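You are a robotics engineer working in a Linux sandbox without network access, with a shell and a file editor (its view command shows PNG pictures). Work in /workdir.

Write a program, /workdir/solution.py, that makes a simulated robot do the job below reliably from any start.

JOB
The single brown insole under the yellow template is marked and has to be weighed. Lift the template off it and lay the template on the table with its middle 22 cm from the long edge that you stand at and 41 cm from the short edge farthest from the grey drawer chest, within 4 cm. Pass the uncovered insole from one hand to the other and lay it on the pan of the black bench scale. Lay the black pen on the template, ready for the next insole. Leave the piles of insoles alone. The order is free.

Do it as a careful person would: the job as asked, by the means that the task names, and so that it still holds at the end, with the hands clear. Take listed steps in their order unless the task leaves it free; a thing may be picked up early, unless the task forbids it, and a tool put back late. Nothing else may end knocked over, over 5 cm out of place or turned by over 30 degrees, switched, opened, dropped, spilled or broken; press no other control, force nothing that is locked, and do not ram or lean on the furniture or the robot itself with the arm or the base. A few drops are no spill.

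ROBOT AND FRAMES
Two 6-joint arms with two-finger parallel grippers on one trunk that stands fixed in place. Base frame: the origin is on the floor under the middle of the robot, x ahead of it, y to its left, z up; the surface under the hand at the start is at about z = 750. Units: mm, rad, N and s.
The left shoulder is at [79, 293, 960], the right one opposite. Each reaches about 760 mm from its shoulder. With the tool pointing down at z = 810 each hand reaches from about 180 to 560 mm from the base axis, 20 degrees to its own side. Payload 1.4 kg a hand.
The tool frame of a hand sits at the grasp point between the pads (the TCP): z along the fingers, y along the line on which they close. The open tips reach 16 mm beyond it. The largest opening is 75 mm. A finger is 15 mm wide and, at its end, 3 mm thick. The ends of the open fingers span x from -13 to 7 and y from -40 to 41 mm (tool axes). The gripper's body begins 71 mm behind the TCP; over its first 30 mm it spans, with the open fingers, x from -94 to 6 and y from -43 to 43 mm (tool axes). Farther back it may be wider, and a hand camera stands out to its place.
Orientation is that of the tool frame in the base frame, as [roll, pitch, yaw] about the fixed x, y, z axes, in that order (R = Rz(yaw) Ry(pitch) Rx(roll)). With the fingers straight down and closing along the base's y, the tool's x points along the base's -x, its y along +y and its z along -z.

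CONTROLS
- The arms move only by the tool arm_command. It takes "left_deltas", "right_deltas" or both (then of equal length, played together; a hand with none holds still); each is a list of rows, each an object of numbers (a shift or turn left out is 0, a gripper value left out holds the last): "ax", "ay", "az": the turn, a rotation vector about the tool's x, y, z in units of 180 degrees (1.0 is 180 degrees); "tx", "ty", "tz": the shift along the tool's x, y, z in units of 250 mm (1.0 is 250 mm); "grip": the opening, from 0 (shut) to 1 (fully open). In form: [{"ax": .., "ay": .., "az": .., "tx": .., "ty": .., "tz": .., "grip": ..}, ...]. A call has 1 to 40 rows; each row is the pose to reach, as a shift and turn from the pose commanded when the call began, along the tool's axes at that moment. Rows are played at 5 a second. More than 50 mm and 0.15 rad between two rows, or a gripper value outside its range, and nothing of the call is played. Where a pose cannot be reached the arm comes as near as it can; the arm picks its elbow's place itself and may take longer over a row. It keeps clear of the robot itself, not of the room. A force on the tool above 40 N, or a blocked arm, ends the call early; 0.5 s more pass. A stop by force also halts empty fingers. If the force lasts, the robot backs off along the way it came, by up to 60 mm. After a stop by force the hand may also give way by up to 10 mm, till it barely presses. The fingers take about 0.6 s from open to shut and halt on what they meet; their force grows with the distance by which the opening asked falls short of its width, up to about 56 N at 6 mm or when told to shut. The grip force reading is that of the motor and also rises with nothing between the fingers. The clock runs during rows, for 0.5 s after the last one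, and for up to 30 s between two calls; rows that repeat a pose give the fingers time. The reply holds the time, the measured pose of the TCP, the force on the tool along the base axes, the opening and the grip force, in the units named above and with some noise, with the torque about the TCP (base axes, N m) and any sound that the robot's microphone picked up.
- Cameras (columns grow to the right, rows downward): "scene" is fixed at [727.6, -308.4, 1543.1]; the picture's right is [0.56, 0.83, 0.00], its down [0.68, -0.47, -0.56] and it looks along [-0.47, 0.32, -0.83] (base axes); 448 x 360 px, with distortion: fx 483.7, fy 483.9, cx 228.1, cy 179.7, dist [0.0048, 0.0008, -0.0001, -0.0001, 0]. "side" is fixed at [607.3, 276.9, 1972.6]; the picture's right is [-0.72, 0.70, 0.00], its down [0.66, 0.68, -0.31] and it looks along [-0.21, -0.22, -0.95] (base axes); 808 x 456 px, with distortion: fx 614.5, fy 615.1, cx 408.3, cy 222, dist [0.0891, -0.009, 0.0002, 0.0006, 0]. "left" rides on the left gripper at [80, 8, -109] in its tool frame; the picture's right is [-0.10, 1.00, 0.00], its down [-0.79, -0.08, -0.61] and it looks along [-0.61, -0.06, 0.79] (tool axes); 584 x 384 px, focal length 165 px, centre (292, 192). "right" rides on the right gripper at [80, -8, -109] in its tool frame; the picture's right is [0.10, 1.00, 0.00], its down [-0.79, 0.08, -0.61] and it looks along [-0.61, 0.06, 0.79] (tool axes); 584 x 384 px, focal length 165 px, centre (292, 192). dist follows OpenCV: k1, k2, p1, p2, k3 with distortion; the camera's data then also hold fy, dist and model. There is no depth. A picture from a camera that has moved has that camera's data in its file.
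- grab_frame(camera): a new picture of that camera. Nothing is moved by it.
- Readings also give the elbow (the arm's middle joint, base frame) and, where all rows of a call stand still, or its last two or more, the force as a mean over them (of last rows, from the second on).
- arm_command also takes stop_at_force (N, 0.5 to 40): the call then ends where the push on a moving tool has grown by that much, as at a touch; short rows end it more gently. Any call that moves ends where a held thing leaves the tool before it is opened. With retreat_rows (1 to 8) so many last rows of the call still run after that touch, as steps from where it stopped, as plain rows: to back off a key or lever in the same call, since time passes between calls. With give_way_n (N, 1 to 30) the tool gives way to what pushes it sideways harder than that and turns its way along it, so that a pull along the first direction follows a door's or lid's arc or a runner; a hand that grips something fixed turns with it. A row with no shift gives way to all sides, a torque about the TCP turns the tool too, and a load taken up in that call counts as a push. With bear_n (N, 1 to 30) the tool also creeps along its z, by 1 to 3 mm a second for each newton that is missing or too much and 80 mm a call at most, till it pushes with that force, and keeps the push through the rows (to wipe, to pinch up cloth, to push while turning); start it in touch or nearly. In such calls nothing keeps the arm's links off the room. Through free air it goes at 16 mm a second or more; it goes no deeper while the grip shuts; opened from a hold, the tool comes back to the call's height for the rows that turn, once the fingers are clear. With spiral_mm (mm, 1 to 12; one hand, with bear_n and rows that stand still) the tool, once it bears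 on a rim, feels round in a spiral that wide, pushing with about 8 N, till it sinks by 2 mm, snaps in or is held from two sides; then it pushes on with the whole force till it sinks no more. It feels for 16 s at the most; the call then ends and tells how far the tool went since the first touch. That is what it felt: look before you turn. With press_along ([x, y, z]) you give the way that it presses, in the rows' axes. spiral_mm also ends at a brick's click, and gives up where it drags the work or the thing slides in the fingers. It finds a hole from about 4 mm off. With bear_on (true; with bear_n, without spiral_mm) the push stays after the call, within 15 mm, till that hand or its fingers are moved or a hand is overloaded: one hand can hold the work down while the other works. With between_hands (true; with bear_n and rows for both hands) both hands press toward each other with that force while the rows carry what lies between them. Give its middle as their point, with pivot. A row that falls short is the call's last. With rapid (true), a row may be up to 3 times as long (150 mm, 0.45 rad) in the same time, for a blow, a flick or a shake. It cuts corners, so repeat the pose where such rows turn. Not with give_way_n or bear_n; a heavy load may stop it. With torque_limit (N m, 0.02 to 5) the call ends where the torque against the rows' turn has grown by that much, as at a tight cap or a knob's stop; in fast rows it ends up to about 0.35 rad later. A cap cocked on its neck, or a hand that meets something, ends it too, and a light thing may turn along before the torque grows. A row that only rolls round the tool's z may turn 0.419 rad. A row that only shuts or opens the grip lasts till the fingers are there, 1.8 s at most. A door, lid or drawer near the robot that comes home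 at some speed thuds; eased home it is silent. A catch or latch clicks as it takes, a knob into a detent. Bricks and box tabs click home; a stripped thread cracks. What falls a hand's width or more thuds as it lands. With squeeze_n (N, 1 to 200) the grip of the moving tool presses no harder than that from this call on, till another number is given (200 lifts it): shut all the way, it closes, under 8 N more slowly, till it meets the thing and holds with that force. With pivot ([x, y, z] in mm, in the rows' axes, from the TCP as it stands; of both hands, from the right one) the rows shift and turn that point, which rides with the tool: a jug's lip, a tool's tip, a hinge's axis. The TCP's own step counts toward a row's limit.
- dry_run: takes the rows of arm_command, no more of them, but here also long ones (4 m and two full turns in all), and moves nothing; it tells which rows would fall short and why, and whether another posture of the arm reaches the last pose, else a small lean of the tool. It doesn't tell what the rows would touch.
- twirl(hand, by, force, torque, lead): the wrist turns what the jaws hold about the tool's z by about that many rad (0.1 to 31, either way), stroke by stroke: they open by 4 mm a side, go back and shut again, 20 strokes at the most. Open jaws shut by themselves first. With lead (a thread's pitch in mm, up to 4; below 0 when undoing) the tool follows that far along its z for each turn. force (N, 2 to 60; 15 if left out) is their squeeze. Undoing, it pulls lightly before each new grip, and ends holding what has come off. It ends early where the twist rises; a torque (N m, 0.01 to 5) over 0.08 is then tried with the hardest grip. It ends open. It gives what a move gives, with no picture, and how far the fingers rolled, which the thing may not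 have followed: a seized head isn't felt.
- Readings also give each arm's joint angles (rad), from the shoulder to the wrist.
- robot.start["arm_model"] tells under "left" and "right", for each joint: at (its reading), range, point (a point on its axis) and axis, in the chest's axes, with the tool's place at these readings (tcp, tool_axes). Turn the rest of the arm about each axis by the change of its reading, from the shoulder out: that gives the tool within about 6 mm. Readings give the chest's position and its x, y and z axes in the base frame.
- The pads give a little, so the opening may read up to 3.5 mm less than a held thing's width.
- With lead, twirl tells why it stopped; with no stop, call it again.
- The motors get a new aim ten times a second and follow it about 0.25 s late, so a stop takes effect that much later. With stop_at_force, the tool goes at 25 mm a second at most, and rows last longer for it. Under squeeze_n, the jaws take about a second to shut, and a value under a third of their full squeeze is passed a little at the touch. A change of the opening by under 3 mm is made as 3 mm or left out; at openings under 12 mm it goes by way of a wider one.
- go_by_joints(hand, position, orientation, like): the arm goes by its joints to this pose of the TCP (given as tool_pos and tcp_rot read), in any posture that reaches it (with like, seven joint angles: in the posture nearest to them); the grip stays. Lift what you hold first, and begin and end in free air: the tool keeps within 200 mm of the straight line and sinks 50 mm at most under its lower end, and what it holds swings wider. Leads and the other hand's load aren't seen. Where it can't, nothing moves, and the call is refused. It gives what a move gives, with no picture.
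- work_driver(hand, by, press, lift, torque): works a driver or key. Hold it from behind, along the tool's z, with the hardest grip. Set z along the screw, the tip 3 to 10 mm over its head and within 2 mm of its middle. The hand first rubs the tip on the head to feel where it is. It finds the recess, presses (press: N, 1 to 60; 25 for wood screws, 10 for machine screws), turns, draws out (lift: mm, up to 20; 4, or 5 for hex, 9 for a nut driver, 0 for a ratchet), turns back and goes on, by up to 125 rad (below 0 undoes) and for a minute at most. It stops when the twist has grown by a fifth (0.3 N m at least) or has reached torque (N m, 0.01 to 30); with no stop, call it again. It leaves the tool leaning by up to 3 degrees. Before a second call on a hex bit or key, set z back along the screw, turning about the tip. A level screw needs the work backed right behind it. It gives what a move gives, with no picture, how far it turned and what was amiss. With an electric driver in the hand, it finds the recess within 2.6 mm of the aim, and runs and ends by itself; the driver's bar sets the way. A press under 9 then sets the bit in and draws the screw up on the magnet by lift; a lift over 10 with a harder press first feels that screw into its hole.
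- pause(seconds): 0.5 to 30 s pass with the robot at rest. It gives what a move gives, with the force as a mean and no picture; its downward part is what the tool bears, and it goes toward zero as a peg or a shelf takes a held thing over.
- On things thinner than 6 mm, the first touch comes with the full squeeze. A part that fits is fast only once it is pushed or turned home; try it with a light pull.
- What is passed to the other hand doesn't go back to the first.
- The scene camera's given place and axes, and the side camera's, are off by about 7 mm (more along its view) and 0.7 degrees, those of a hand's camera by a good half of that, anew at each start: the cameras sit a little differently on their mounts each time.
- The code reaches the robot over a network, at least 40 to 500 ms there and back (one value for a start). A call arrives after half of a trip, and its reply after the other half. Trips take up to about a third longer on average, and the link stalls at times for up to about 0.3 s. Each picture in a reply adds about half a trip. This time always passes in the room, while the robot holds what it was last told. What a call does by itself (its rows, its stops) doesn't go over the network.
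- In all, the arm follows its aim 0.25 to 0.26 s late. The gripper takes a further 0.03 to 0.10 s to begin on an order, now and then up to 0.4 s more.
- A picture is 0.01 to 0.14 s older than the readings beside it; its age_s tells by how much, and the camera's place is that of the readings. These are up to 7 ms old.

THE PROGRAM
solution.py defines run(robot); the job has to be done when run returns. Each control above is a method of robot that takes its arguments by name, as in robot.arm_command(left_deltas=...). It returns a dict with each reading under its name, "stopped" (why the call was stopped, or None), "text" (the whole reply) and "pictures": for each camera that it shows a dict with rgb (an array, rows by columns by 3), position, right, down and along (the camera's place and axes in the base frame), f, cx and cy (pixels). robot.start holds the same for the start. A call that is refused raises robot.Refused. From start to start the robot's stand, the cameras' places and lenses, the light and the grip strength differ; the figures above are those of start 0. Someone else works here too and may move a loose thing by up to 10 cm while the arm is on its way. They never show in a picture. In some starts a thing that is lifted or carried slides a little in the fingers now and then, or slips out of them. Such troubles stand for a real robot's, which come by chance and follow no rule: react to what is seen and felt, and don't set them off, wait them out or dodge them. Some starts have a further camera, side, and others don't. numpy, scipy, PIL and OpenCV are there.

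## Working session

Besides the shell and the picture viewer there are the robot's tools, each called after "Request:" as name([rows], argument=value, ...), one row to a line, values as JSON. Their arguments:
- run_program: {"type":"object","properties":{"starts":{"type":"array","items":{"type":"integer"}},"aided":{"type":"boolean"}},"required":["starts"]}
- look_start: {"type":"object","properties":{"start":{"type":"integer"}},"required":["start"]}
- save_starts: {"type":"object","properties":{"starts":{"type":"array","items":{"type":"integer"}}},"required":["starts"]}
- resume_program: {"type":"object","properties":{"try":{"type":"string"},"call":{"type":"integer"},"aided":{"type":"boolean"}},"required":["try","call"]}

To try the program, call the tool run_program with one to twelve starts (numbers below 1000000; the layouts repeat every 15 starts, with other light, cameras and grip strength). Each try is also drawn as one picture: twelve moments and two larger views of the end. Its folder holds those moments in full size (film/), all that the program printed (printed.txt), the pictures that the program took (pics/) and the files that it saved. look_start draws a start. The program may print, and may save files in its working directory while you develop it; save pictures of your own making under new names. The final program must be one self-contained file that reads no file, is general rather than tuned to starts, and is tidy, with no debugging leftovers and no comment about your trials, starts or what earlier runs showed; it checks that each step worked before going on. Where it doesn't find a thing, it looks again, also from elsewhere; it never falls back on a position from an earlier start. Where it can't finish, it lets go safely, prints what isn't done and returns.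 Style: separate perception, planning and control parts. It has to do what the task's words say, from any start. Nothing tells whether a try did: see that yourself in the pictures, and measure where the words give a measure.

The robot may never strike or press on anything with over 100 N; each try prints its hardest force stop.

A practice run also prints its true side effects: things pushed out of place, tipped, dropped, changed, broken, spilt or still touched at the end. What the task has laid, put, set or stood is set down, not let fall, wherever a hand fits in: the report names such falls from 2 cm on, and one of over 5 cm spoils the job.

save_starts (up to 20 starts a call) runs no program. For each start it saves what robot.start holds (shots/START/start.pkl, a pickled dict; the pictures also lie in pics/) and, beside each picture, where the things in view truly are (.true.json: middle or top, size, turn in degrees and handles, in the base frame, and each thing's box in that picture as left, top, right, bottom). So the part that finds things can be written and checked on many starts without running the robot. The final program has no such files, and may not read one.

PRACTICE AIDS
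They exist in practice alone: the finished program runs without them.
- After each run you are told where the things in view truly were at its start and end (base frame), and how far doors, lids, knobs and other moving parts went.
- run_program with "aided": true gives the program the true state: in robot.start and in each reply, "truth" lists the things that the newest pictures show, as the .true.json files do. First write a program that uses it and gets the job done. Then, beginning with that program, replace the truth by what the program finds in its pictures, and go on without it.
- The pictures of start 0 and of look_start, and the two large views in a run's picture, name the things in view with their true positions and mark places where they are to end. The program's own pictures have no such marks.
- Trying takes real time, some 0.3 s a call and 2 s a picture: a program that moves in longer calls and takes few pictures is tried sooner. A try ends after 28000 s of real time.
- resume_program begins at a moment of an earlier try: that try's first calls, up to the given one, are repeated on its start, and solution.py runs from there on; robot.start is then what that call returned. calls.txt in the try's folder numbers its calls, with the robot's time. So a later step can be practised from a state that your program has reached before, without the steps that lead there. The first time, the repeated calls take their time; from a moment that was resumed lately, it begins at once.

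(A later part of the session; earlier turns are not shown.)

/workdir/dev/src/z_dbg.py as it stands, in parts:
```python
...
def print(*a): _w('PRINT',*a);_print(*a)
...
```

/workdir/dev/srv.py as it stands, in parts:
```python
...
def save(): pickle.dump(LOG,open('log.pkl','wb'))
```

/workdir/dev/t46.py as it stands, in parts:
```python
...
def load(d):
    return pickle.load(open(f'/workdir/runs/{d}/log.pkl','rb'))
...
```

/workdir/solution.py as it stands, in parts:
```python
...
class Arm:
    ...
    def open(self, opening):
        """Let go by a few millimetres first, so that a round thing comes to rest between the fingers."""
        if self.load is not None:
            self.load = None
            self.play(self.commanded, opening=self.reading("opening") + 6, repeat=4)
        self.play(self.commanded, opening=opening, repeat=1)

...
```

Request:
run_program(starts=[181,182,183,184,185,186,187,188,189,190,191,192])

```text
start 181: the program ran to its end; ended at 236 s after 223 calls; force stops 0; side effects: none; picture: runs/052_start181/film.png
truly, at the start (base frame, mm): left marking template middle [608.0, 205.0, 759.0], turned -45.0 degrees; table marking spot top [587.0, 21.0, 750.0], turned -135.0 degrees; right insole middle [616.0, 206.0, 756.0], turned -45.0 degrees; bench scale pan top [486.0, -119.0, 768.0], turned -135.0 degrees; pen middle [412.0, 95.0, 755.0], turned -108.0 degrees; bench scale tare button middle [374.0, -84.0, 769.0], slid to -0.0 (shut 0.0, open 2.0); bench scale middle [474.0, -106.0, 759.0], turned -135.0 degrees; marked left insole middle [379.0, -373.0, 805.0], turned 136.0 degrees; marked left insole middle [379.0, -383.0, 818.0], turned 132.0 degrees; marked left insole middle [381.0, -389.0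, 824.0], turned 131.0 degrees; marked left insole middle [385.0, -386.0, 812.0], turned 132.0 degrees; marked left insole middle [389.0, -376.0, 793.0], turned 136.0 degrees; marked left insole middle [394.0, -361.0, 768.0], turned 137.0 degrees; marked left insole middle [391.0, -381.0, 799.0], turned 135.0 degrees; marked left insole middle [398.0, -380.0, 787.0], turned 138.0 degrees; marked left insole middle [400.0, -376.0, 775.0], turned 136.0 degrees
truly, at the end (base frame, mm): left marking template middle [579.0, 54.0, 755.0], turned -47.0 degrees; table marking spot top [587.0, 21.0, 750.0], turned -135.0 degrees; right insole middle [485.0, -130.0, 773.0], turned -134.0 degrees; bench scale pan top [486.0, -119.0, 768.0], turned -135.0 degrees; pen middle [594.0, 43.0, 764.0], turned -46.0 degrees; marked left insole middle [381.0, -389.0, 824.0], turned 131.0 degrees; marked left insole middle [379.0, -383.0, 818.0], turned 132.0 degrees; marked left insole middle [385.0, -386.0, 812.0], turned 132.0 degrees; marked left insole middle [379.0, -373.0, 805.0], turned 136.0 degrees; marked left insole middle [391.0, -381.0, 799.0], turned 135.0 degrees; marked left insole middle [389.0, -376.0, 793.0], turned 136.0 degrees; marked left insole middle [398.0, -380.0, 787.0], turned 138.0 degrees; marked left insole middle [406.0, -379.0, 781.0], turned 138.0 degrees; marked left insole middle [400.0, -376.0, 775.0], turned 136.0 degrees; marked left insole middle [394.0, -361.0, 768.0], turned 137.0 degrees; marked left insole middle [406.0, -370.0, 761.0], turned 142.0 degrees
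truly, parts that move: bench scale tare button slides from 0 (shut) to 2 (open) mm: -0 at the start, -0 to -0 on the way, -0 at the end
Done: laying the template at its place on the table
Done: passing the insole from hand to hand onto the scale
Done: laying the pen on the template

start 182: the program ran to its end; ended at 261 s after 253 calls; force stops 0; side effects: none; picture: runs/052_start182/film.png
truly, at the start (base frame, mm): left marking template middle [608.0, 63.0, 759.0], turned -45.0 degrees; table marking spot top [587.0, -120.0, 750.0], turned -135.0 degrees; right insole middle [616.0, 64.0, 756.0], turned -45.0 degrees; bench scale pan top [486.0, -260.0, 768.0], turned -135.0 degrees; pen middle [412.0, -47.0, 755.0], turned -108.0 degrees; bench scale tare button middle [374.0, -226.0, 769.0], slid to -0.0 (shut 0.0, open 2.0); bench scale middle [474.0, -247.0, 759.0], turned -135.0 degrees; marked left insole middle [379.0, -514.0, 805.0], turned 136.0 degrees; marked left insole middle [379.0, -524.0, 818.0], turned 132.0 degrees; marked left insole middle [381.0, -531.0, 824.0], turned 131.0 degrees; marked left insole middle [385.0, -528.0, 812.0], turned 132.0 degrees; marked left insole middle [389.0, -517.0, 793.0], turned 136.0 degrees; marked left insole middle [394.0, -502.0, 768.0], turned 137.0 degrees; marked left insole middle [391.0, -522.0, 799.0], turned 135.0 degrees; marked left insole middle [398.0, -521.0, 787.0], turned 138.0 degrees; marked left insole middle [400.0, -517.0, 775.0], turned 136.0 degrees
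truly, at the end (base frame, mm): left marking template middle [583.0, -85.0, 755.0], turned -46.0 degrees; table marking spot top [587.0, -120.0, 750.0], turned -135.0 degrees; right insole middle [475.0, -253.0, 773.0], turned -136.0 degrees; bench scale pan top [486.0, -260.0, 768.0], turned -135.0 degrees; pen middle [595.0, -98.0, 764.0], turned -45.0 degrees; marked left insole middle [379.0, -524.0, 818.0], turned 132.0 degrees; marked left insole middle [381.0, -531.0, 824.0], turned 131.0 degrees; marked left insole middle [379.0, -514.0, 805.0], turned 136.0 degrees; marked left insole middle [385.0, -528.0, 812.0], turned 132.0 degrees; marked left insole middle [391.0, -522.0, 799.0], turned 135.0 degrees; marked left insole middle [389.0, -517.0, 793.0], turned 136.0 degrees; marked left insole middle [398.0, -521.0, 787.0], turned 138.0 degrees; marked left insole middle [394.0, -502.0, 768.0], turned 137.0 degrees; marked left insole middle [406.0, -520.0, 781.0], turned 138.0 degrees; marked left insole middle [400.0, -517.0, 775.0], turned 136.0 degrees; bench scale tare button middle [374.0, -226.0, 769.0], slid to -0.0 (shut 0.0, open 2.0)
truly, parts that move: bench scale tare button slides from 0 (shut) to 2 (open) mm: -0 at the start, -0 to -0 on the way, -0 at the end
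Setback in laying the template at its place on the table: the template slipped out of the left hand.
Done: laying the template at its place on the table
Done: passing the insole from hand to hand onto the scale
Done: laying the pen on the template

start 183: the program ran to its end; ended at 212 s after 206 calls; force stops 0; side effects: none; picture: runs/052_start183/film.png
truly, at the start (base frame, mm): left marking template middle [537.0, 134.0, 759.0], turned -45.0 degrees; table marking spot top [516.0, -49.0, 750.0], turned -135.0 degrees; right insole middle [545.0, 135.0, 756.0], turned -45.0 degrees; bench scale pan top [416.0, -189.0, 768.0], turned -135.0 degrees; pen middle [341.0, 24.0, 755.0], turned -108.0 degrees; bench scale tare button middle [303.0, -155.0, 769.0], slid to -0.0 (shut 0.0, open 2.0); bench scale middle [403.0, -177.0, 759.0], turned -135.0 degrees; left insole middle [646.0, 232.0, 791.0], turned -45.0 degrees; left insole middle [643.0, 238.0, 785.0], turned -45.0 degrees; paper slip middle [576.0, -237.0, 751.0], its own corners [[568.0, -193.0, 750.0], [533.0, -228.0, 750.0], [585.0, -281.0, 750.0], [620.0, -245.0, 750.0]], 100% lying open; left insole middle [654.0, 250.0, 780.0], turned -46.0 degrees; marked left insole middle [308.0, -443.0, 805.0], turned 136.0 degrees; left insole middle [659.0, 266.0, 774.0], turned -49.0 degrees; marked left insole middle [324.0, -432.0, 768.0], turned 137.0 degrees; marked left insole middle [309.0, -454.0, 818.0], turned 132.0 degrees; marked left insole middle [319.0, -447.0, 793.0], turned 136.0 degrees
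truly, at the end (base frame, mm): left marking template middle [494.0, -23.0, 755.0], turned -46.0 degrees; table marking spot top [516.0, -49.0, 750.0], turned -135.0 degrees; right insole middle [413.0, -188.0, 773.0], turned -136.0 degrees; bench scale pan top [416.0, -189.0, 768.0], turned -135.0 degrees; pen middle [513.0, -39.0, 764.0], turned -45.0 degrees; marked left insole middle [311.0, -460.0, 824.0], turned 131.0 degrees; marked left insole middle [309.0, -454.0, 818.0], turned 132.0 degrees; marked left insole middle [314.0, -457.0, 812.0], turned 132.0 degrees; marked left insole middle [308.0, -443.0, 805.0], turned 136.0 degrees; marked left insole middle [321.0, -452.0, 799.0], turned 135.0 degrees; marked left insole middle [319.0, -447.0, 793.0], turned 136.0 degrees; marked left insole middle [327.0, -450.0, 787.0], turned 138.0 degrees; marked left insole middle [335.0, -449.0, 781.0], turned 138.0 degrees; marked left insole middle [330.0, -446.0, 775.0], turned 136.0 degrees; marked left insole middle [324.0, -432.0, 768.0], turned 137.0 degrees; marked left insole middle [336.0, -441.0, 761.0], turned 142.0 degrees
truly, parts that move: bench scale tare button slides from 0 (shut) to 2 (open) mm: -0 at the start, -0 to -0 on the way, -0 at the end
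Done: laying the template at its place on the table
Done: passing the insole from hand to hand onto the scale
Done: laying the pen on the template

start 184: the program ran to its end; ended at 280 s after 211 calls; force stops 0; side effects: none; picture: runs/052_start184/film.png
truly, at the start (base frame, mm): left marking template middle [572.0, 98.0, 759.0], turned -45.0 degrees; table marking spot top [552.0, -85.0, 750.0], turned -135.0 degrees; right insole middle [580.0, 99.0, 756.0], turned -45.0 degrees; bench scale pan top [451.0, -225.0, 768.0], turned -135.0 degrees; pen middle [376.0, -11.0, 755.0], turned -108.0 degrees; bench scale tare button middle [339.0, -190.0, 769.0], slid to -0.0 (shut 0.0, open 2.0); bench scale middle [438.0, -212.0, 759.0], turned -135.0 degrees; marked left insole middle [344.0, -479.0, 805.0], turned 136.0 degrees; marked left insole middle [344.0, -489.0, 818.0], turned 132.0 degrees; marked left insole middle [346.0, -495.0, 824.0], turned 131.0 degrees; marked left insole middle [349.0, -492.0, 812.0], turned 132.0 degrees; marked left insole middle [354.0, -482.0, 793.0], turned 136.0 degrees; marked left insole middle [356.0, -487.0, 799.0], turned 135.0 degrees; marked left insole middle [359.0, -467.0, 768.0], turned 137.0 degrees; marked left insole middle [362.0, -486.0, 787.0], turned 138.0 degrees; marked left insole middle [365.0, -482.0, 775.0], turned 136.0 degrees
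truly, at the end (base frame, mm): left marking template middle [542.0, -60.0, 755.0], turned -46.0 degrees; table marking spot top [552.0, -85.0, 750.0], turned -135.0 degrees; right insole middle [449.0, -222.0, 773.0], turned -134.0 degrees; bench scale pan top [451.0, -225.0, 768.0], turned -135.0 degrees; pen middle [561.0, -75.0, 764.0], turned -45.0 degrees; marked left insole middle [346.0, -495.0, 824.0], turned 131.0 degrees; marked left insole middle [344.0, -489.0, 818.0], turned 132.0 degrees; marked left insole middle [344.0, -479.0, 805.0], turned 136.0 degrees; marked left insole middle [349.0, -492.0, 812.0], turned 132.0 degrees; marked left insole middle [356.0, -487.0, 799.0], turned 135.0 degrees; marked left insole middle [354.0, -482.0, 793.0], turned 136.0 degrees; marked left insole middle [362.0, -486.0, 787.0], turned 138.0 degrees; marked left insole middle [370.0, -485.0, 781.0], turned 138.0 degrees; marked left insole middle [359.0, -467.0, 768.0], turned 137.0 degrees; marked left insole middle [365.0, -482.0, 775.0], turned 136.0 degrees; marked left insole middle [371.0, -476.0, 761.0], turned 142.0 degrees
truly, parts that move: bench scale tare button slides from 0 (shut) to 2 (open) mm: -0 at the start, -0 to -0 on the way, -0 at the end
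Done: laying the template at its place on the table
Done: passing the insole from hand to hand onto the scale
Done: laying the pen on the template

start 185: the program ran to its end; ended at 314 s after 252 calls; force stops 0; side effects: none; picture: runs/052_start185/film.png
truly, at the start (base frame, mm): left marking template middle [572.0, 169.0, 759.0], turned -45.0 degrees; table marking spot top [552.0, -14.0, 750.0], turned -135.0 degrees; right insole middle [580.0, 170.0, 756.0], turned -45.0 degrees; bench scale pan top [451.0, -154.0, 768.0], turned -135.0 degrees; pen middle [376.0, 59.0, 755.0], turned -108.0 degrees; bench scale tare button middle [339.0, -120.0, 769.0], slid to -0.0 (shut 0.0, open 2.0); bench scale middle [438.0, -141.0, 759.0], turned -135.0 degrees; marked left insole middle [344.0, -408.0, 805.0], turned 136.0 degrees; marked left insole middle [344.0, -418.0, 818.0], turned 132.0 degrees; marked left insole middle [346.0, -425.0, 824.0], turned 131.0 degrees; marked left insole middle [349.0, -422.0, 812.0], turned 132.0 degrees; marked left insole middle [354.0, -411.0, 793.0], turned 136.0 degrees; marked left insole middle [356.0, -416.0, 799.0], turned 135.0 degrees; marked left insole middle [359.0, -396.0, 768.0], turned 137.0 degrees; marked left insole middle [362.0, -415.0, 787.0], turned 138.0 degrees; marked left insole middle [365.0, -411.0, 775.0], turned 136.0 degrees
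truly, at the end (base frame, mm): left marking template middle [544.0, 24.0, 755.0], turned -46.0 degrees; table marking spot top [552.0, -14.0, 750.0], turned -135.0 degrees; right insole middle [446.0, -152.0, 773.0], turned -136.0 degrees; bench scale pan top [451.0, -154.0, 768.0], turned -135.0 degrees; pen middle [555.0, 10.0, 764.0], turned -46.0 degrees; marked left insole middle [346.0, -425.0, 824.0], turned 131.0 degrees; marked left insole middle [344.0, -418.0, 818.0], turned 132.0 degrees; marked left insole middle [349.0, -422.0, 812.0], turned 132.0 degrees; marked left insole middle [344.0, -408.0, 805.0], turned 136.0 degrees; marked left insole middle [356.0, -416.0, 799.0], turned 135.0 degrees; marked left insole middle [354.0, -411.0, 793.0], turned 136.0 degrees; marked left insole middle [362.0, -415.0, 787.0], turned 138.0 degrees; marked left insole middle [370.0, -414.0, 781.0], turned 138.0 degrees; marked left insole middle [365.0, -411.0, 775.0], turned 136.0 degrees; marked left insole middle [359.0, -396.0, 768.0], turned 137.0 degrees; marked left insole middle [371.0, -406.0, 761.0], turned 142.0 degrees
truly, parts that move: bench scale tare button slides from 0 (shut) to 2 (open) mm: -0 at the start, -0 to -0 on the way, -0 at the end
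Done: laying the template at its place on the table
Done: passing the insole from hand to hand onto the scale
Done: laying the pen on the template

start 186: the program ran to its end; ended at 265 s after 221 calls; force stops 0; side effects: none; picture: runs/052_start186/film.png
truly, at the start (base frame, mm): left marking template middle [501.0, 99.0, 759.0], turned -45.0 degrees; table marking spot top [481.0, -85.0, 750.0], turned -135.0 degrees; right insole middle [510.0, 100.0, 756.0], turned -45.0 degrees; bench scale pan top [380.0, -225.0, 768.0], turned -135.0 degrees; pen middle [305.0, -11.0, 755.0], turned -108.0 degrees; bench scale tare button middle [268.0, -190.0, 769.0], slid to -0.0 (shut 0.0, open 2.0); bench scale middle [368.0, -212.0, 759.0], turned -135.0 degrees; paper slip middle [541.0, -272.0, 751.0], its own corners [[532.0, -228.0, 750.0], [497.0, -264.0, 750.0], [549.0, -316.0, 750.0], [585.0, -281.0, 750.0]], 100% lying open; wedge insole middle [643.0, -206.0, 835.0], turned -148.0 degrees; wedge insole middle [645.0, -216.0, 842.0], turned -148.0 degrees; marked left insole middle [273.0, -479.0, 805.0], turned 136.0 degrees; wedge insole middle [636.0, -194.0, 812.0], turned -147.0 degrees; wedge insole middle [642.0, -209.0, 828.0], turned -145.0 degrees; marked left insole middle [273.0, -489.0, 818.0], turned 132.0 degrees; wedge insole middle [642.0, -198.0, 820.0], turned -146.0 degrees; marked left insole middle [275.0, -495.0, 824.0], turned 131.0 degrees
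truly, at the end (base frame, mm): left marking template middle [469.0, -46.0, 755.0], turned -46.0 degrees; table marking spot top [481.0, -85.0, 750.0], turned -135.0 degrees; right insole middle [373.0, -227.0, 773.0], turned -136.0 degrees; bench scale pan top [381.0, -225.0, 768.0], turned -135.0 degrees; pen middle [488.0, -63.0, 764.0], turned -46.0 degrees; marked left insole middle [275.0, -495.0, 824.0], turned 131.0 degrees; marked left insole middle [273.0, -489.0, 818.0], turned 132.0 degrees; marked left insole middle [279.0, -492.0, 812.0], turned 132.0 degrees; marked left insole middle [273.0, -479.0, 805.0], turned 136.0 degrees; marked left insole middle [285.0, -487.0, 799.0], turned 135.0 degrees; marked left insole middle [283.0, -482.0, 793.0], turned 136.0 degrees; marked left insole middle [292.0, -486.0, 787.0], turned 138.0 degrees; marked left insole middle [300.0, -485.0, 781.0], turned 138.0 degrees; marked left insole middle [294.0, -482.0, 775.0], turned 136.0 degrees; marked left insole middle [289.0, -467.0, 768.0], turned 137.0 degrees; marked left insole middle [300.0, -476.0, 761.0], turned 142.0 degrees
truly, parts that move: bench scale tare button slides from 0 (shut) to 2 (open) mm: -0 at the start, -0 to -0 on the way, -0 at the end
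Done: laying the template at its place on the table
Done: passing the insole from hand to hand onto the scale
Done: laying the pen on the template

start 187: the program ran to its end; ended at 303 s after 250 calls; force stops 0; side effects: none; picture: runs/052_start187/film.png
truly, at the start (base frame, mm): left marking template middle [608.0, 205.0, 759.0], turned -45.0 degrees; table marking spot top [587.0, 21.0, 750.0], turned -135.0 degrees; right insole middle [616.0, 206.0, 756.0], turned -45.0 degrees; bench scale pan top [486.0, -119.0, 768.0], turned -135.0 degrees; pen middle [412.0, 95.0, 755.0], turned -108.0 degrees; bench scale tare button middle [374.0, -84.0, 769.0], slid to -0.0 (shut 0.0, open 2.0); bench scale middle [474.0, -106.0, 759.0], turned -135.0 degrees; marked left insole middle [379.0, -373.0, 805.0], turned 136.0 degrees; marked left insole middle [379.0, -383.0, 818.0], turned 132.0 degrees; marked left insole middle [381.0, -389.0, 824.0], turned 131.0 degrees; marked left insole middle [385.0, -386.0, 812.0], turned 132.0 degrees; marked left insole middle [389.0, -376.0, 793.0], turned 136.0 degrees; marked left insole middle [391.0, -381.0, 799.0], turned 135.0 degrees; marked left insole middle [394.0, -361.0, 768.0], turned 137.0 degrees; marked left insole middle [398.0, -380.0, 787.0], turned 138.0 degrees; marked left insole middle [400.0, -376.0, 775.0], turned 136.0 degrees
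truly, at the end (base frame, mm): left marking template middle [574.0, 47.0, 755.0], turned -47.0 degrees; table marking spot top [587.0, 21.0, 750.0], turned -135.0 degrees; right insole middle [496.0, -125.0, 773.0], turned -136.0 degrees; bench scale pan top [486.0, -119.0, 768.0], turned -135.0 degrees; pen middle [591.0, 35.0, 764.0], turned -47.0 degrees; marked left insole middle [381.0, -389.0, 824.0], turned 131.0 degrees; marked left insole middle [379.0, -383.0, 818.0], turned 132.0 degrees; marked left insole middle [385.0, -386.0, 812.0], turned 132.0 degrees; marked left insole middle [379.0, -373.0, 805.0], turned 136.0 degrees; marked left insole middle [391.0, -381.0, 799.0], turned 135.0 degrees; marked left insole middle [389.0, -376.0, 793.0], turned 136.0 degrees; marked left insole middle [398.0, -380.0, 787.0], turned 138.0 degrees; marked left insole middle [406.0, -379.0, 781.0], turned 138.0 degrees; marked left insole middle [400.0, -376.0, 775.0], turned 136.0 degrees; marked left insole middle [394.0, -361.0, 768.0], turned 137.0 degrees; marked left insole middle [406.0, -370.0, 761.0], turned 142.0 degrees
truly, parts that move: bench scale tare button slides from 0 (shut) to 2 (open) mm: -0 at the start, -0 to -0 on the way, -0 at the end
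Setback in passing the insole from hand to hand onto the scale: the insole has moved.
Done: laying the template at its place on the table
Done: passing the insole from hand to hand onto the scale
Done: laying the pen on the template

start 188: the program ran to its end; ended at 301 s after 231 calls; force stops 0; side effects: none; picture: runs/052_start188/film.png
truly, at the start (base frame, mm): left marking template middle [607.0, 63.0, 759.0], turned -45.0 degrees; table marking spot top [587.0, -120.0, 750.0], turned -135.0 degrees; right insole middle [616.0, 64.0, 756.0], turned -45.0 degrees; bench scale pan top [487.0, -260.0, 768.0], turned -135.0 degrees; pen middle [412.0, -47.0, 755.0], turned -108.0 degrees; bench scale tare button middle [374.0, -225.0, 769.0], slid to -0.0 (shut 0.0, open 2.0); bench scale middle [474.0, -247.0, 759.0], turned -135.0 degrees; marked left insole middle [379.0, -514.0, 805.0], turned 136.0 degrees; marked left insole middle [379.0, -524.0, 818.0], turned 132.0 degrees; marked left insole middle [381.0, -531.0, 824.0], turned 131.0 degrees; marked left insole middle [385.0, -528.0, 812.0], turned 132.0 degrees; marked left insole middle [389.0, -517.0, 793.0], turned 136.0 degrees; marked left insole middle [395.0, -502.0, 768.0], turned 137.0 degrees; marked left insole middle [391.0, -522.0, 799.0], turned 135.0 degrees; marked left insole middle [398.0, -521.0, 787.0], turned 138.0 degrees; marked left insole middle [400.0, -517.0, 775.0], turned 136.0 degrees
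truly, at the end (base frame, mm): left marking template middle [571.0, -95.0, 755.0], turned -45.0 degrees; table marking spot top [587.0, -120.0, 750.0], turned -135.0 degrees; right insole middle [488.0, -267.0, 773.0], turned -135.0 degrees; bench scale pan top [487.0, -260.0, 768.0], turned -135.0 degrees; pen middle [592.0, -121.0, 764.0], turned -44.0 degrees; marked left insole middle [379.0, -524.0, 818.0], turned 132.0 degrees; marked left insole middle [381.0, -531.0, 824.0], turned 131.0 degrees; marked left insole middle [379.0, -514.0, 805.0], turned 136.0 degrees; marked left insole middle [385.0, -528.0, 812.0], turned 132.0 degrees; marked left insole middle [391.0, -522.0, 799.0], turned 135.0 degrees; marked left insole middle [389.0, -517.0, 793.0], turned 136.0 degrees; marked left insole middle [398.0, -521.0, 787.0], turned 138.0 degrees; marked left insole middle [395.0, -502.0, 768.0], turned 137.0 degrees; marked left insole middle [406.0, -520.0, 781.0], turned 138.0 degrees; marked left insole middle [400.0, -517.0, 775.0], turned 136.0 degrees; bench scale tare button middle [374.0, -225.0, 769.0], slid to -0.0 (shut 0.0, open 2.0)
truly, parts that move: bench scale tare button slides from 0 (shut) to 2 (open) mm: -0 at the start, -0 to -0 on the way, -0 at the end
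Done: laying the template at its place on the table
Done: passing the insole from hand to hand onto the scale
Done: laying the pen on the template

start 189: the program ran to its end; ended at 213 s after 202 calls; force stops 0; side effects: none; picture: runs/052_start189/film.png
truly, at the start (base frame, mm): left marking template middle [537.0, 134.0, 759.0], turned -45.0 degrees; table marking spot top [516.0, -49.0, 750.0], turned -135.0 degrees; right insole middle [545.0, 135.0, 756.0], turned -45.0 degrees; bench scale pan top [416.0, -189.0, 768.0], turned -135.0 degrees; pen middle [341.0, 24.0, 755.0], turned -108.0 degrees; bench scale tare button middle [303.0, -155.0, 769.0], slid to -0.0 (shut 0.0, open 2.0); bench scale middle [403.0, -177.0, 759.0], turned -135.0 degrees; marked left insole middle [308.0, -443.0, 805.0], turned 136.0 degrees; marked left insole middle [309.0, -454.0, 818.0], turned 132.0 degrees; marked left insole middle [311.0, -460.0, 824.0], turned 131.0 degrees; marked left insole middle [314.0, -457.0, 812.0], turned 132.0 degrees; marked left insole middle [319.0, -447.0, 793.0], turned 136.0 degrees; marked left insole middle [321.0, -452.0, 799.0], turned 135.0 degrees; marked left insole middle [324.0, -432.0, 768.0], turned 137.0 degrees; marked left insole middle [327.0, -450.0, 787.0], turned 138.0 degrees; marked left insole middle [335.0, -449.0, 781.0], turned 138.0 degrees
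truly, at the end (base frame, mm): left marking template middle [514.0, -11.0, 755.0], turned -46.0 degrees; table marking spot top [516.0, -49.0, 750.0], turned -135.0 degrees; right insole middle [411.0, -191.0, 773.0], turned -137.0 degrees; bench scale pan top [416.0, -189.0, 768.0], turned -135.0 degrees; pen middle [532.0, -25.0, 764.0], turned -46.0 degrees; marked left insole middle [311.0, -460.0, 824.0], turned 131.0 degrees; marked left insole middle [309.0, -454.0, 818.0], turned 132.0 degrees; marked left insole middle [314.0, -457.0, 812.0], turned 132.0 degrees; marked left insole middle [308.0, -443.0, 805.0], turned 136.0 degrees; marked left insole middle [321.0, -452.0, 799.0], turned 135.0 degrees; marked left insole middle [319.0, -447.0, 793.0], turned 136.0 degrees; marked left insole middle [327.0, -450.0, 787.0], turned 138.0 degrees; marked left insole middle [335.0, -449.0, 781.0], turned 138.0 degrees; marked left insole middle [330.0, -446.0, 775.0], turned 136.0 degrees; marked left insole middle [324.0, -432.0, 768.0], turned 137.0 degrees; marked left insole middle [336.0, -441.0, 761.0], turned 142.0 degrees
truly, parts that move: bench scale tare button slides from 0 (shut) to 2 (open) mm: -0 at the start, -0 to -0 on the way, -0 at the end
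Done: laying the template at its place on the table
Done: passing the insole from hand to hand onto the scale
Done: laying the pen on the template

start 190: the program ran to its end; ended at 265 s after 221 calls; force stops 0; side effects: none; picture: runs/052_start190/film.png
truly, at the start (base frame, mm): left marking template middle [572.0, 99.0, 759.0], turned -45.0 degrees; table marking spot top [552.0, -85.0, 750.0], turned -135.0 degrees; right insole middle [580.0, 100.0, 756.0], turned -45.0 degrees; bench scale pan top [451.0, -225.0, 768.0], turned -135.0 degrees; pen middle [376.0, -11.0, 755.0], turned -108.0 degrees; bench scale tare button middle [339.0, -190.0, 769.0], slid to -0.0 (shut 0.0, open 2.0); bench scale middle [438.0, -212.0, 759.0], turned -135.0 degrees; marked left insole middle [344.0, -479.0, 805.0], turned 136.0 degrees; marked left insole middle [344.0, -489.0, 818.0], turned 132.0 degrees; marked left insole middle [346.0, -495.0, 824.0], turned 131.0 degrees; marked left insole middle [349.0, -492.0, 812.0], turned 132.0 degrees; marked left insole middle [354.0, -482.0, 793.0], turned 136.0 degrees; marked left insole middle [356.0, -487.0, 799.0], turned 135.0 degrees; marked left insole middle [359.0, -467.0, 768.0], turned 137.0 degrees; marked left insole middle [363.0, -486.0, 787.0], turned 138.0 degrees; marked left insole middle [371.0, -485.0, 781.0], turned 138.0 degrees
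truly, at the end (base frame, mm): left marking template middle [549.0, -52.0, 755.0], turned -47.0 degrees; table marking spot top [552.0, -85.0, 750.0], turned -135.0 degrees; right insole middle [455.0, -223.0, 773.0], turned -135.0 degrees; bench scale pan top [451.0, -225.0, 768.0], turned -135.0 degrees; pen middle [561.0, -68.0, 764.0], turned -46.0 degrees; marked left insole middle [346.0, -495.0, 824.0], turned 131.0 degrees; marked left insole middle [344.0, -489.0, 818.0], turned 132.0 degrees; marked left insole middle [344.0, -479.0, 805.0], turned 136.0 degrees; marked left insole middle [349.0, -492.0, 812.0], turned 132.0 degrees; marked left insole middle [356.0, -487.0, 799.0], turned 135.0 degrees; marked left insole middle [354.0, -482.0, 793.0], turned 136.0 degrees; marked left insole middle [363.0, -486.0, 787.0], turned 138.0 degrees; marked left insole middle [371.0, -485.0, 781.0], turned 138.0 degrees; marked left insole middle [359.0, -467.0, 768.0], turned 137.0 degrees; marked left insole middle [365.0, -482.0, 775.0], turned 136.0 degrees; marked left insole middle [371.0, -476.0, 761.0], turned 142.0 degrees
truly, parts that move: bench scale tare button slides from 0 (shut) to 2 (open) mm: -0 at the start, -0 to -0 on the way, -0 at the end
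Done: laying the template at its place on the table
Done: passing the insole from hand to hand onto the scale
Done: laying the pen on the template

start 191: the program ran to its end; ended at 243 s after 241 calls; force stops 0; side effects: none; picture: runs/052_start191/film.png
truly, at the start (base frame, mm): left marking template middle [572.0, 169.0, 759.0], turned -45.0 degrees; table marking spot top [552.0, -14.0, 750.0], turned -135.0 degrees; right insole middle [580.0, 170.0, 756.0], turned -45.0 degrees; bench scale pan top [451.0, -154.0, 768.0], turned -135.0 degrees; pen middle [376.0, 59.0, 755.0], turned -108.0 degrees; bench scale tare button middle [339.0, -119.0, 769.0], slid to -0.0 (shut 0.0, open 2.0); bench scale middle [438.0, -141.0, 759.0], turned -135.0 degrees; marked left insole middle [344.0, -408.0, 805.0], turned 136.0 degrees; marked left insole middle [344.0, -418.0, 818.0], turned 132.0 degrees; marked left insole middle [346.0, -425.0, 824.0], turned 131.0 degrees; marked left insole middle [349.0, -422.0, 812.0], turned 132.0 degrees; marked left insole middle [354.0, -411.0, 793.0], turned 136.0 degrees; marked left insole middle [356.0, -416.0, 799.0], turned 135.0 degrees; marked left insole middle [359.0, -396.0, 768.0], turned 137.0 degrees; marked left insole middle [363.0, -415.0, 787.0], turned 138.0 degrees; marked left insole middle [371.0, -414.0, 781.0], turned 138.0 degrees
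truly, at the end (base frame, mm): left marking template middle [538.0, 14.0, 755.0], turned -47.0 degrees; table marking spot top [552.0, -14.0, 750.0], turned -135.0 degrees; right insole middle [456.0, -164.0, 773.0], turned -138.0 degrees; bench scale pan top [451.0, -154.0, 768.0], turned -135.0 degrees; pen middle [548.0, 0.0, 764.0], turned -47.0 degrees; marked left insole middle [346.0, -425.0, 824.0], turned 131.0 degrees; marked left insole middle [344.0, -418.0, 818.0], turned 132.0 degrees; marked left insole middle [349.0, -422.0, 812.0], turned 132.0 degrees; marked left insole middle [344.0, -408.0, 805.0], turned 136.0 degrees; marked left insole middle [356.0, -416.0, 799.0], turned 135.0 degrees; marked left insole middle [354.0, -411.0, 793.0], turned 136.0 degrees; marked left insole middle [363.0, -415.0, 787.0], turned 138.0 degrees; marked left insole middle [371.0, -414.0, 781.0], turned 138.0 degrees; marked left insole middle [365.0, -411.0, 775.0], turned 136.0 degrees; marked left insole middle [359.0, -396.0, 768.0], turned 137.0 degrees; marked left insole middle [371.0, -405.0, 761.0], turned 142.0 degrees
truly, parts that move: bench scale tare button slides from 0 (shut) to 2 (open) mm: -0 at the start, -0 to -0 on the way, -0 at the end
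Done: laying the template at its place on the table
Done: passing the insole from hand to hand onto the scale
Done: laying the pen on the template

start 192: the program ran to its end; ended at 279 s after 250 calls; force stops 0; side effects: none; picture: runs/052_start192/film.png
truly, at the start (base frame, mm): left marking template middle [572.0, 98.0, 759.0], turned -45.0 degrees; table marking spot top [552.0, -85.0, 750.0], turned -135.0 degrees; right insole middle [580.0, 99.0, 756.0], turned -45.0 degrees; bench scale pan top [451.0, -225.0, 768.0], turned -135.0 degrees; pen middle [376.0, -11.0, 755.0], turned -108.0 degrees; bench scale tare button middle [339.0, -190.0, 769.0], slid to -0.0 (shut 0.0, open 2.0); bench scale middle [438.0, -212.0, 759.0], turned -135.0 degrees; marked left insole middle [344.0, -479.0, 805.0], turned 136.0 degrees; marked left insole middle [344.0, -489.0, 818.0], turned 132.0 degrees; paper slip middle [612.0, -272.0, 751.0], its own corners [[603.0, -228.0, 750.0], [568.0, -264.0, 750.0], [620.0, -316.0, 750.0], [655.0, -281.0, 750.0]], 100% lying open; marked left insole middle [359.0, -467.0, 768.0], turned 137.0 degrees; marked left insole middle [346.0, -495.0, 824.0], turned 131.0 degrees; marked left insole middle [354.0, -482.0, 793.0], turned 136.0 degrees; marked left insole middle [349.0, -492.0, 812.0], turned 132.0 degrees; marked left insole middle [356.0, -487.0, 799.0], turned 135.0 degrees; marked left insole middle [362.0, -486.0, 787.0], turned 138.0 degrees
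truly, at the end (base frame, mm): left marking template middle [532.0, -44.0, 755.0], turned -46.0 degrees; table marking spot top [552.0, -85.0, 750.0], turned -135.0 degrees; right insole middle [439.0, -227.0, 773.0], turned -138.0 degrees; bench scale pan top [451.0, -225.0, 768.0], turned -135.0 degrees; pen middle [549.0, -58.0, 764.0], turned -46.0 degrees; marked left insole middle [346.0, -495.0, 824.0], turned 131.0 degrees; marked left insole middle [344.0, -489.0, 818.0], turned 132.0 degrees; marked left insole middle [344.0, -479.0, 805.0], turned 136.0 degrees; marked left insole middle [349.0, -492.0, 812.0], turned 132.0 degrees; marked left insole middle [356.0, -487.0, 799.0], turned 135.0 degrees; marked left insole middle [354.0, -482.0, 793.0], turned 136.0 degrees; marked left insole middle [362.0, -486.0, 787.0], turned 138.0 degrees; marked left insole middle [370.0, -485.0, 781.0], turned 138.0 degrees; marked left insole middle [359.0, -467.0, 768.0], turned 137.0 degrees; marked left insole middle [365.0, -482.0, 775.0], turned 136.0 degrees; marked left insole middle [371.0, -476.0, 761.0], turned 142.0 degrees
truly, parts that move: bench scale tare button slides from 0 (shut) to 2 (open) mm: -0 at the start, -0 to -0 on the way, -0 at the end
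Done: laying the template at its place on the table
Done: passing the insole from hand to hand onto the scale
Done: laying the pen on the template
```

```bash
cd /workdir && python3 - <<'E'
import numpy as np, glob, json, os
from PIL import Image, ImageDraw
D={175:((542,-54),(552,-85)),181:((579,54),(587,21)),182:((583,-85),(587,-120)),183:((494,-23),(516,-49)),184:((542,-60),(552,-85)),185:((544,24),(552,-14)),186:((469,-46),(481,-85)),187:((574,47),(587,21)),188:((571,-95),(587,-120)),189:((514,-11),(516,-49)),190:((549,-52),(552,-85)),191:((538,14),(552,-14)),192:((532,-44),(552,-85))}
print({s:round(float(np.hypot(*(np.array(t)-np.array(p)-[-14.3,28.4])))) for s,(t,p) in D.items()})
runs=['051_start175']+[f'052_start{s}' for s in range(181,193)]
m=Image.new('RGB',(5*400,3*320))
for i,r in enumerate(runs):
    im=Image.open(sorted(glob.glob(f'runs/{r}/film/*.png'))[-1]).convert('RGB').resize((400,320));ImageDraw.Draw(im).text((4,3),r,fill=(0,255,255))
    m.paste(im,((i%5)*400,(i//5)*320))
m.save('dev/out/ends_052.png')
for r in ('052_start187',):
    print([(os.path.basename(f)[:3],[round(x) for x in json.load(open(f))['position']]) for f in sorted(glob.glob(f'runs/{r}/pics/*_right.json'))])
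E
cmp solution.py runs/052_start192/solution.py && cp solution.py dev/final_052.py && echo same_as_tested
```

```text
{175: 5, 181: 8, 182: 12, 183: 8, 184: 5, 185: 11, 186: 11, 187: 3, 188: 4, 189: 16, 190: 12, 191: 0, 192: 14}
[('000', [238, -110, 1067]), ('097', [349, -225, 971]), ('153', [437, -86, 959]), ('157', [440, -53, 898]), ('160', [433, -34, 865]), ('167', [435, -23, 846]), ('175', [432, -25, 846]), ('179', [396, -207, 841]), ('201', [372, -226, 965]), ('280', [375, -236, 968])]
same_as_tested
```

View /workdir/dev/out/ends_052.png

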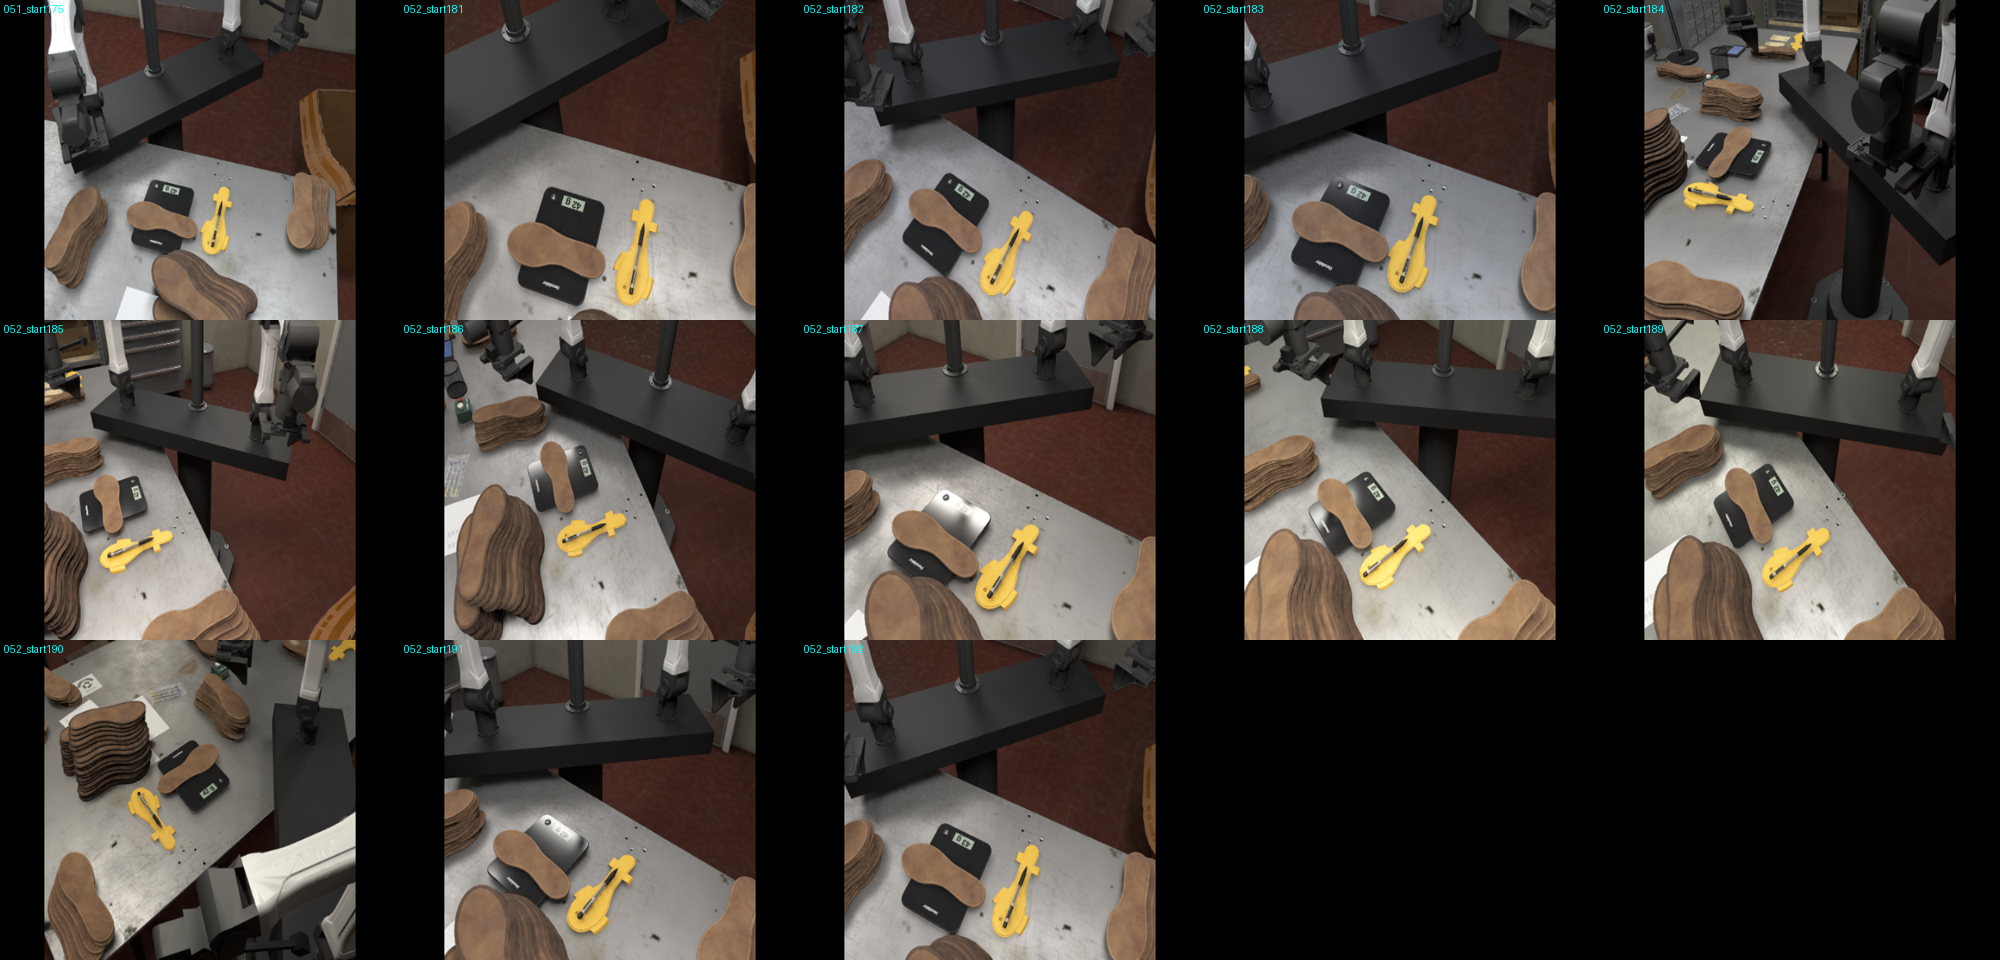

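View /workdir/runs/052_start187/film.png

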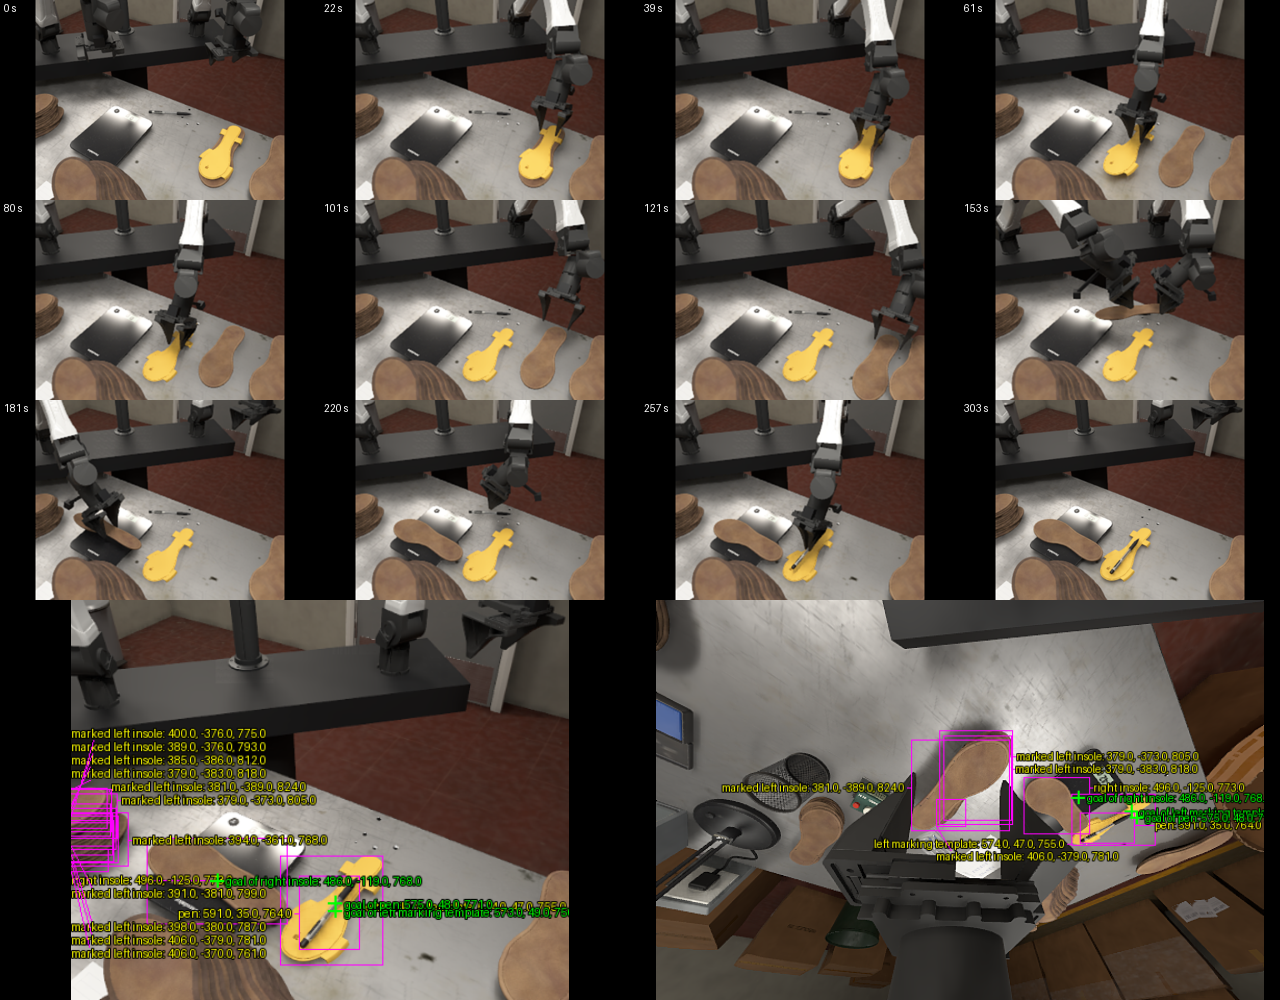

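View /workdir/runs/052_start182/film.png

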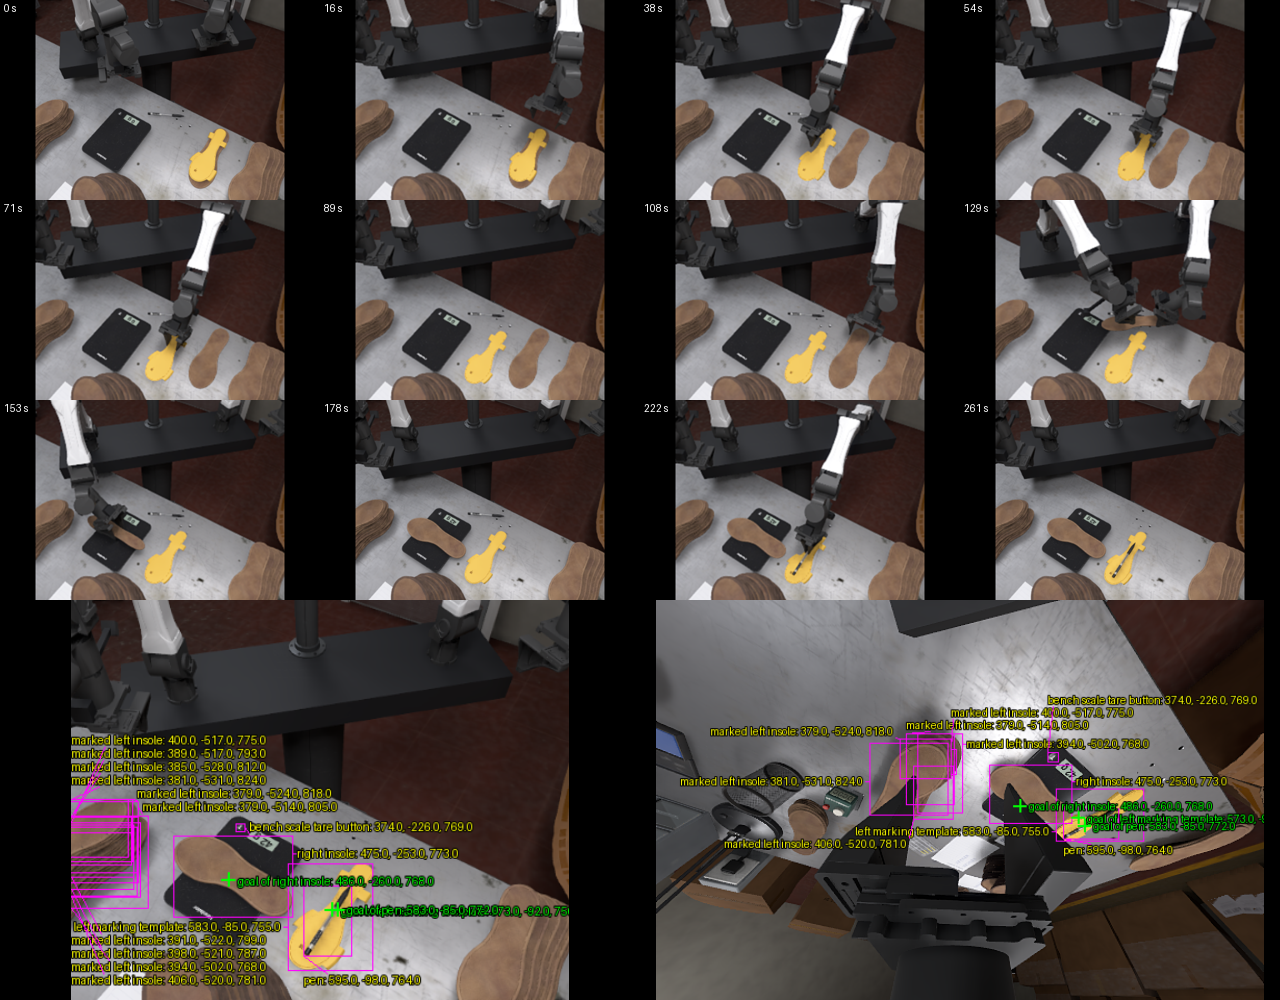

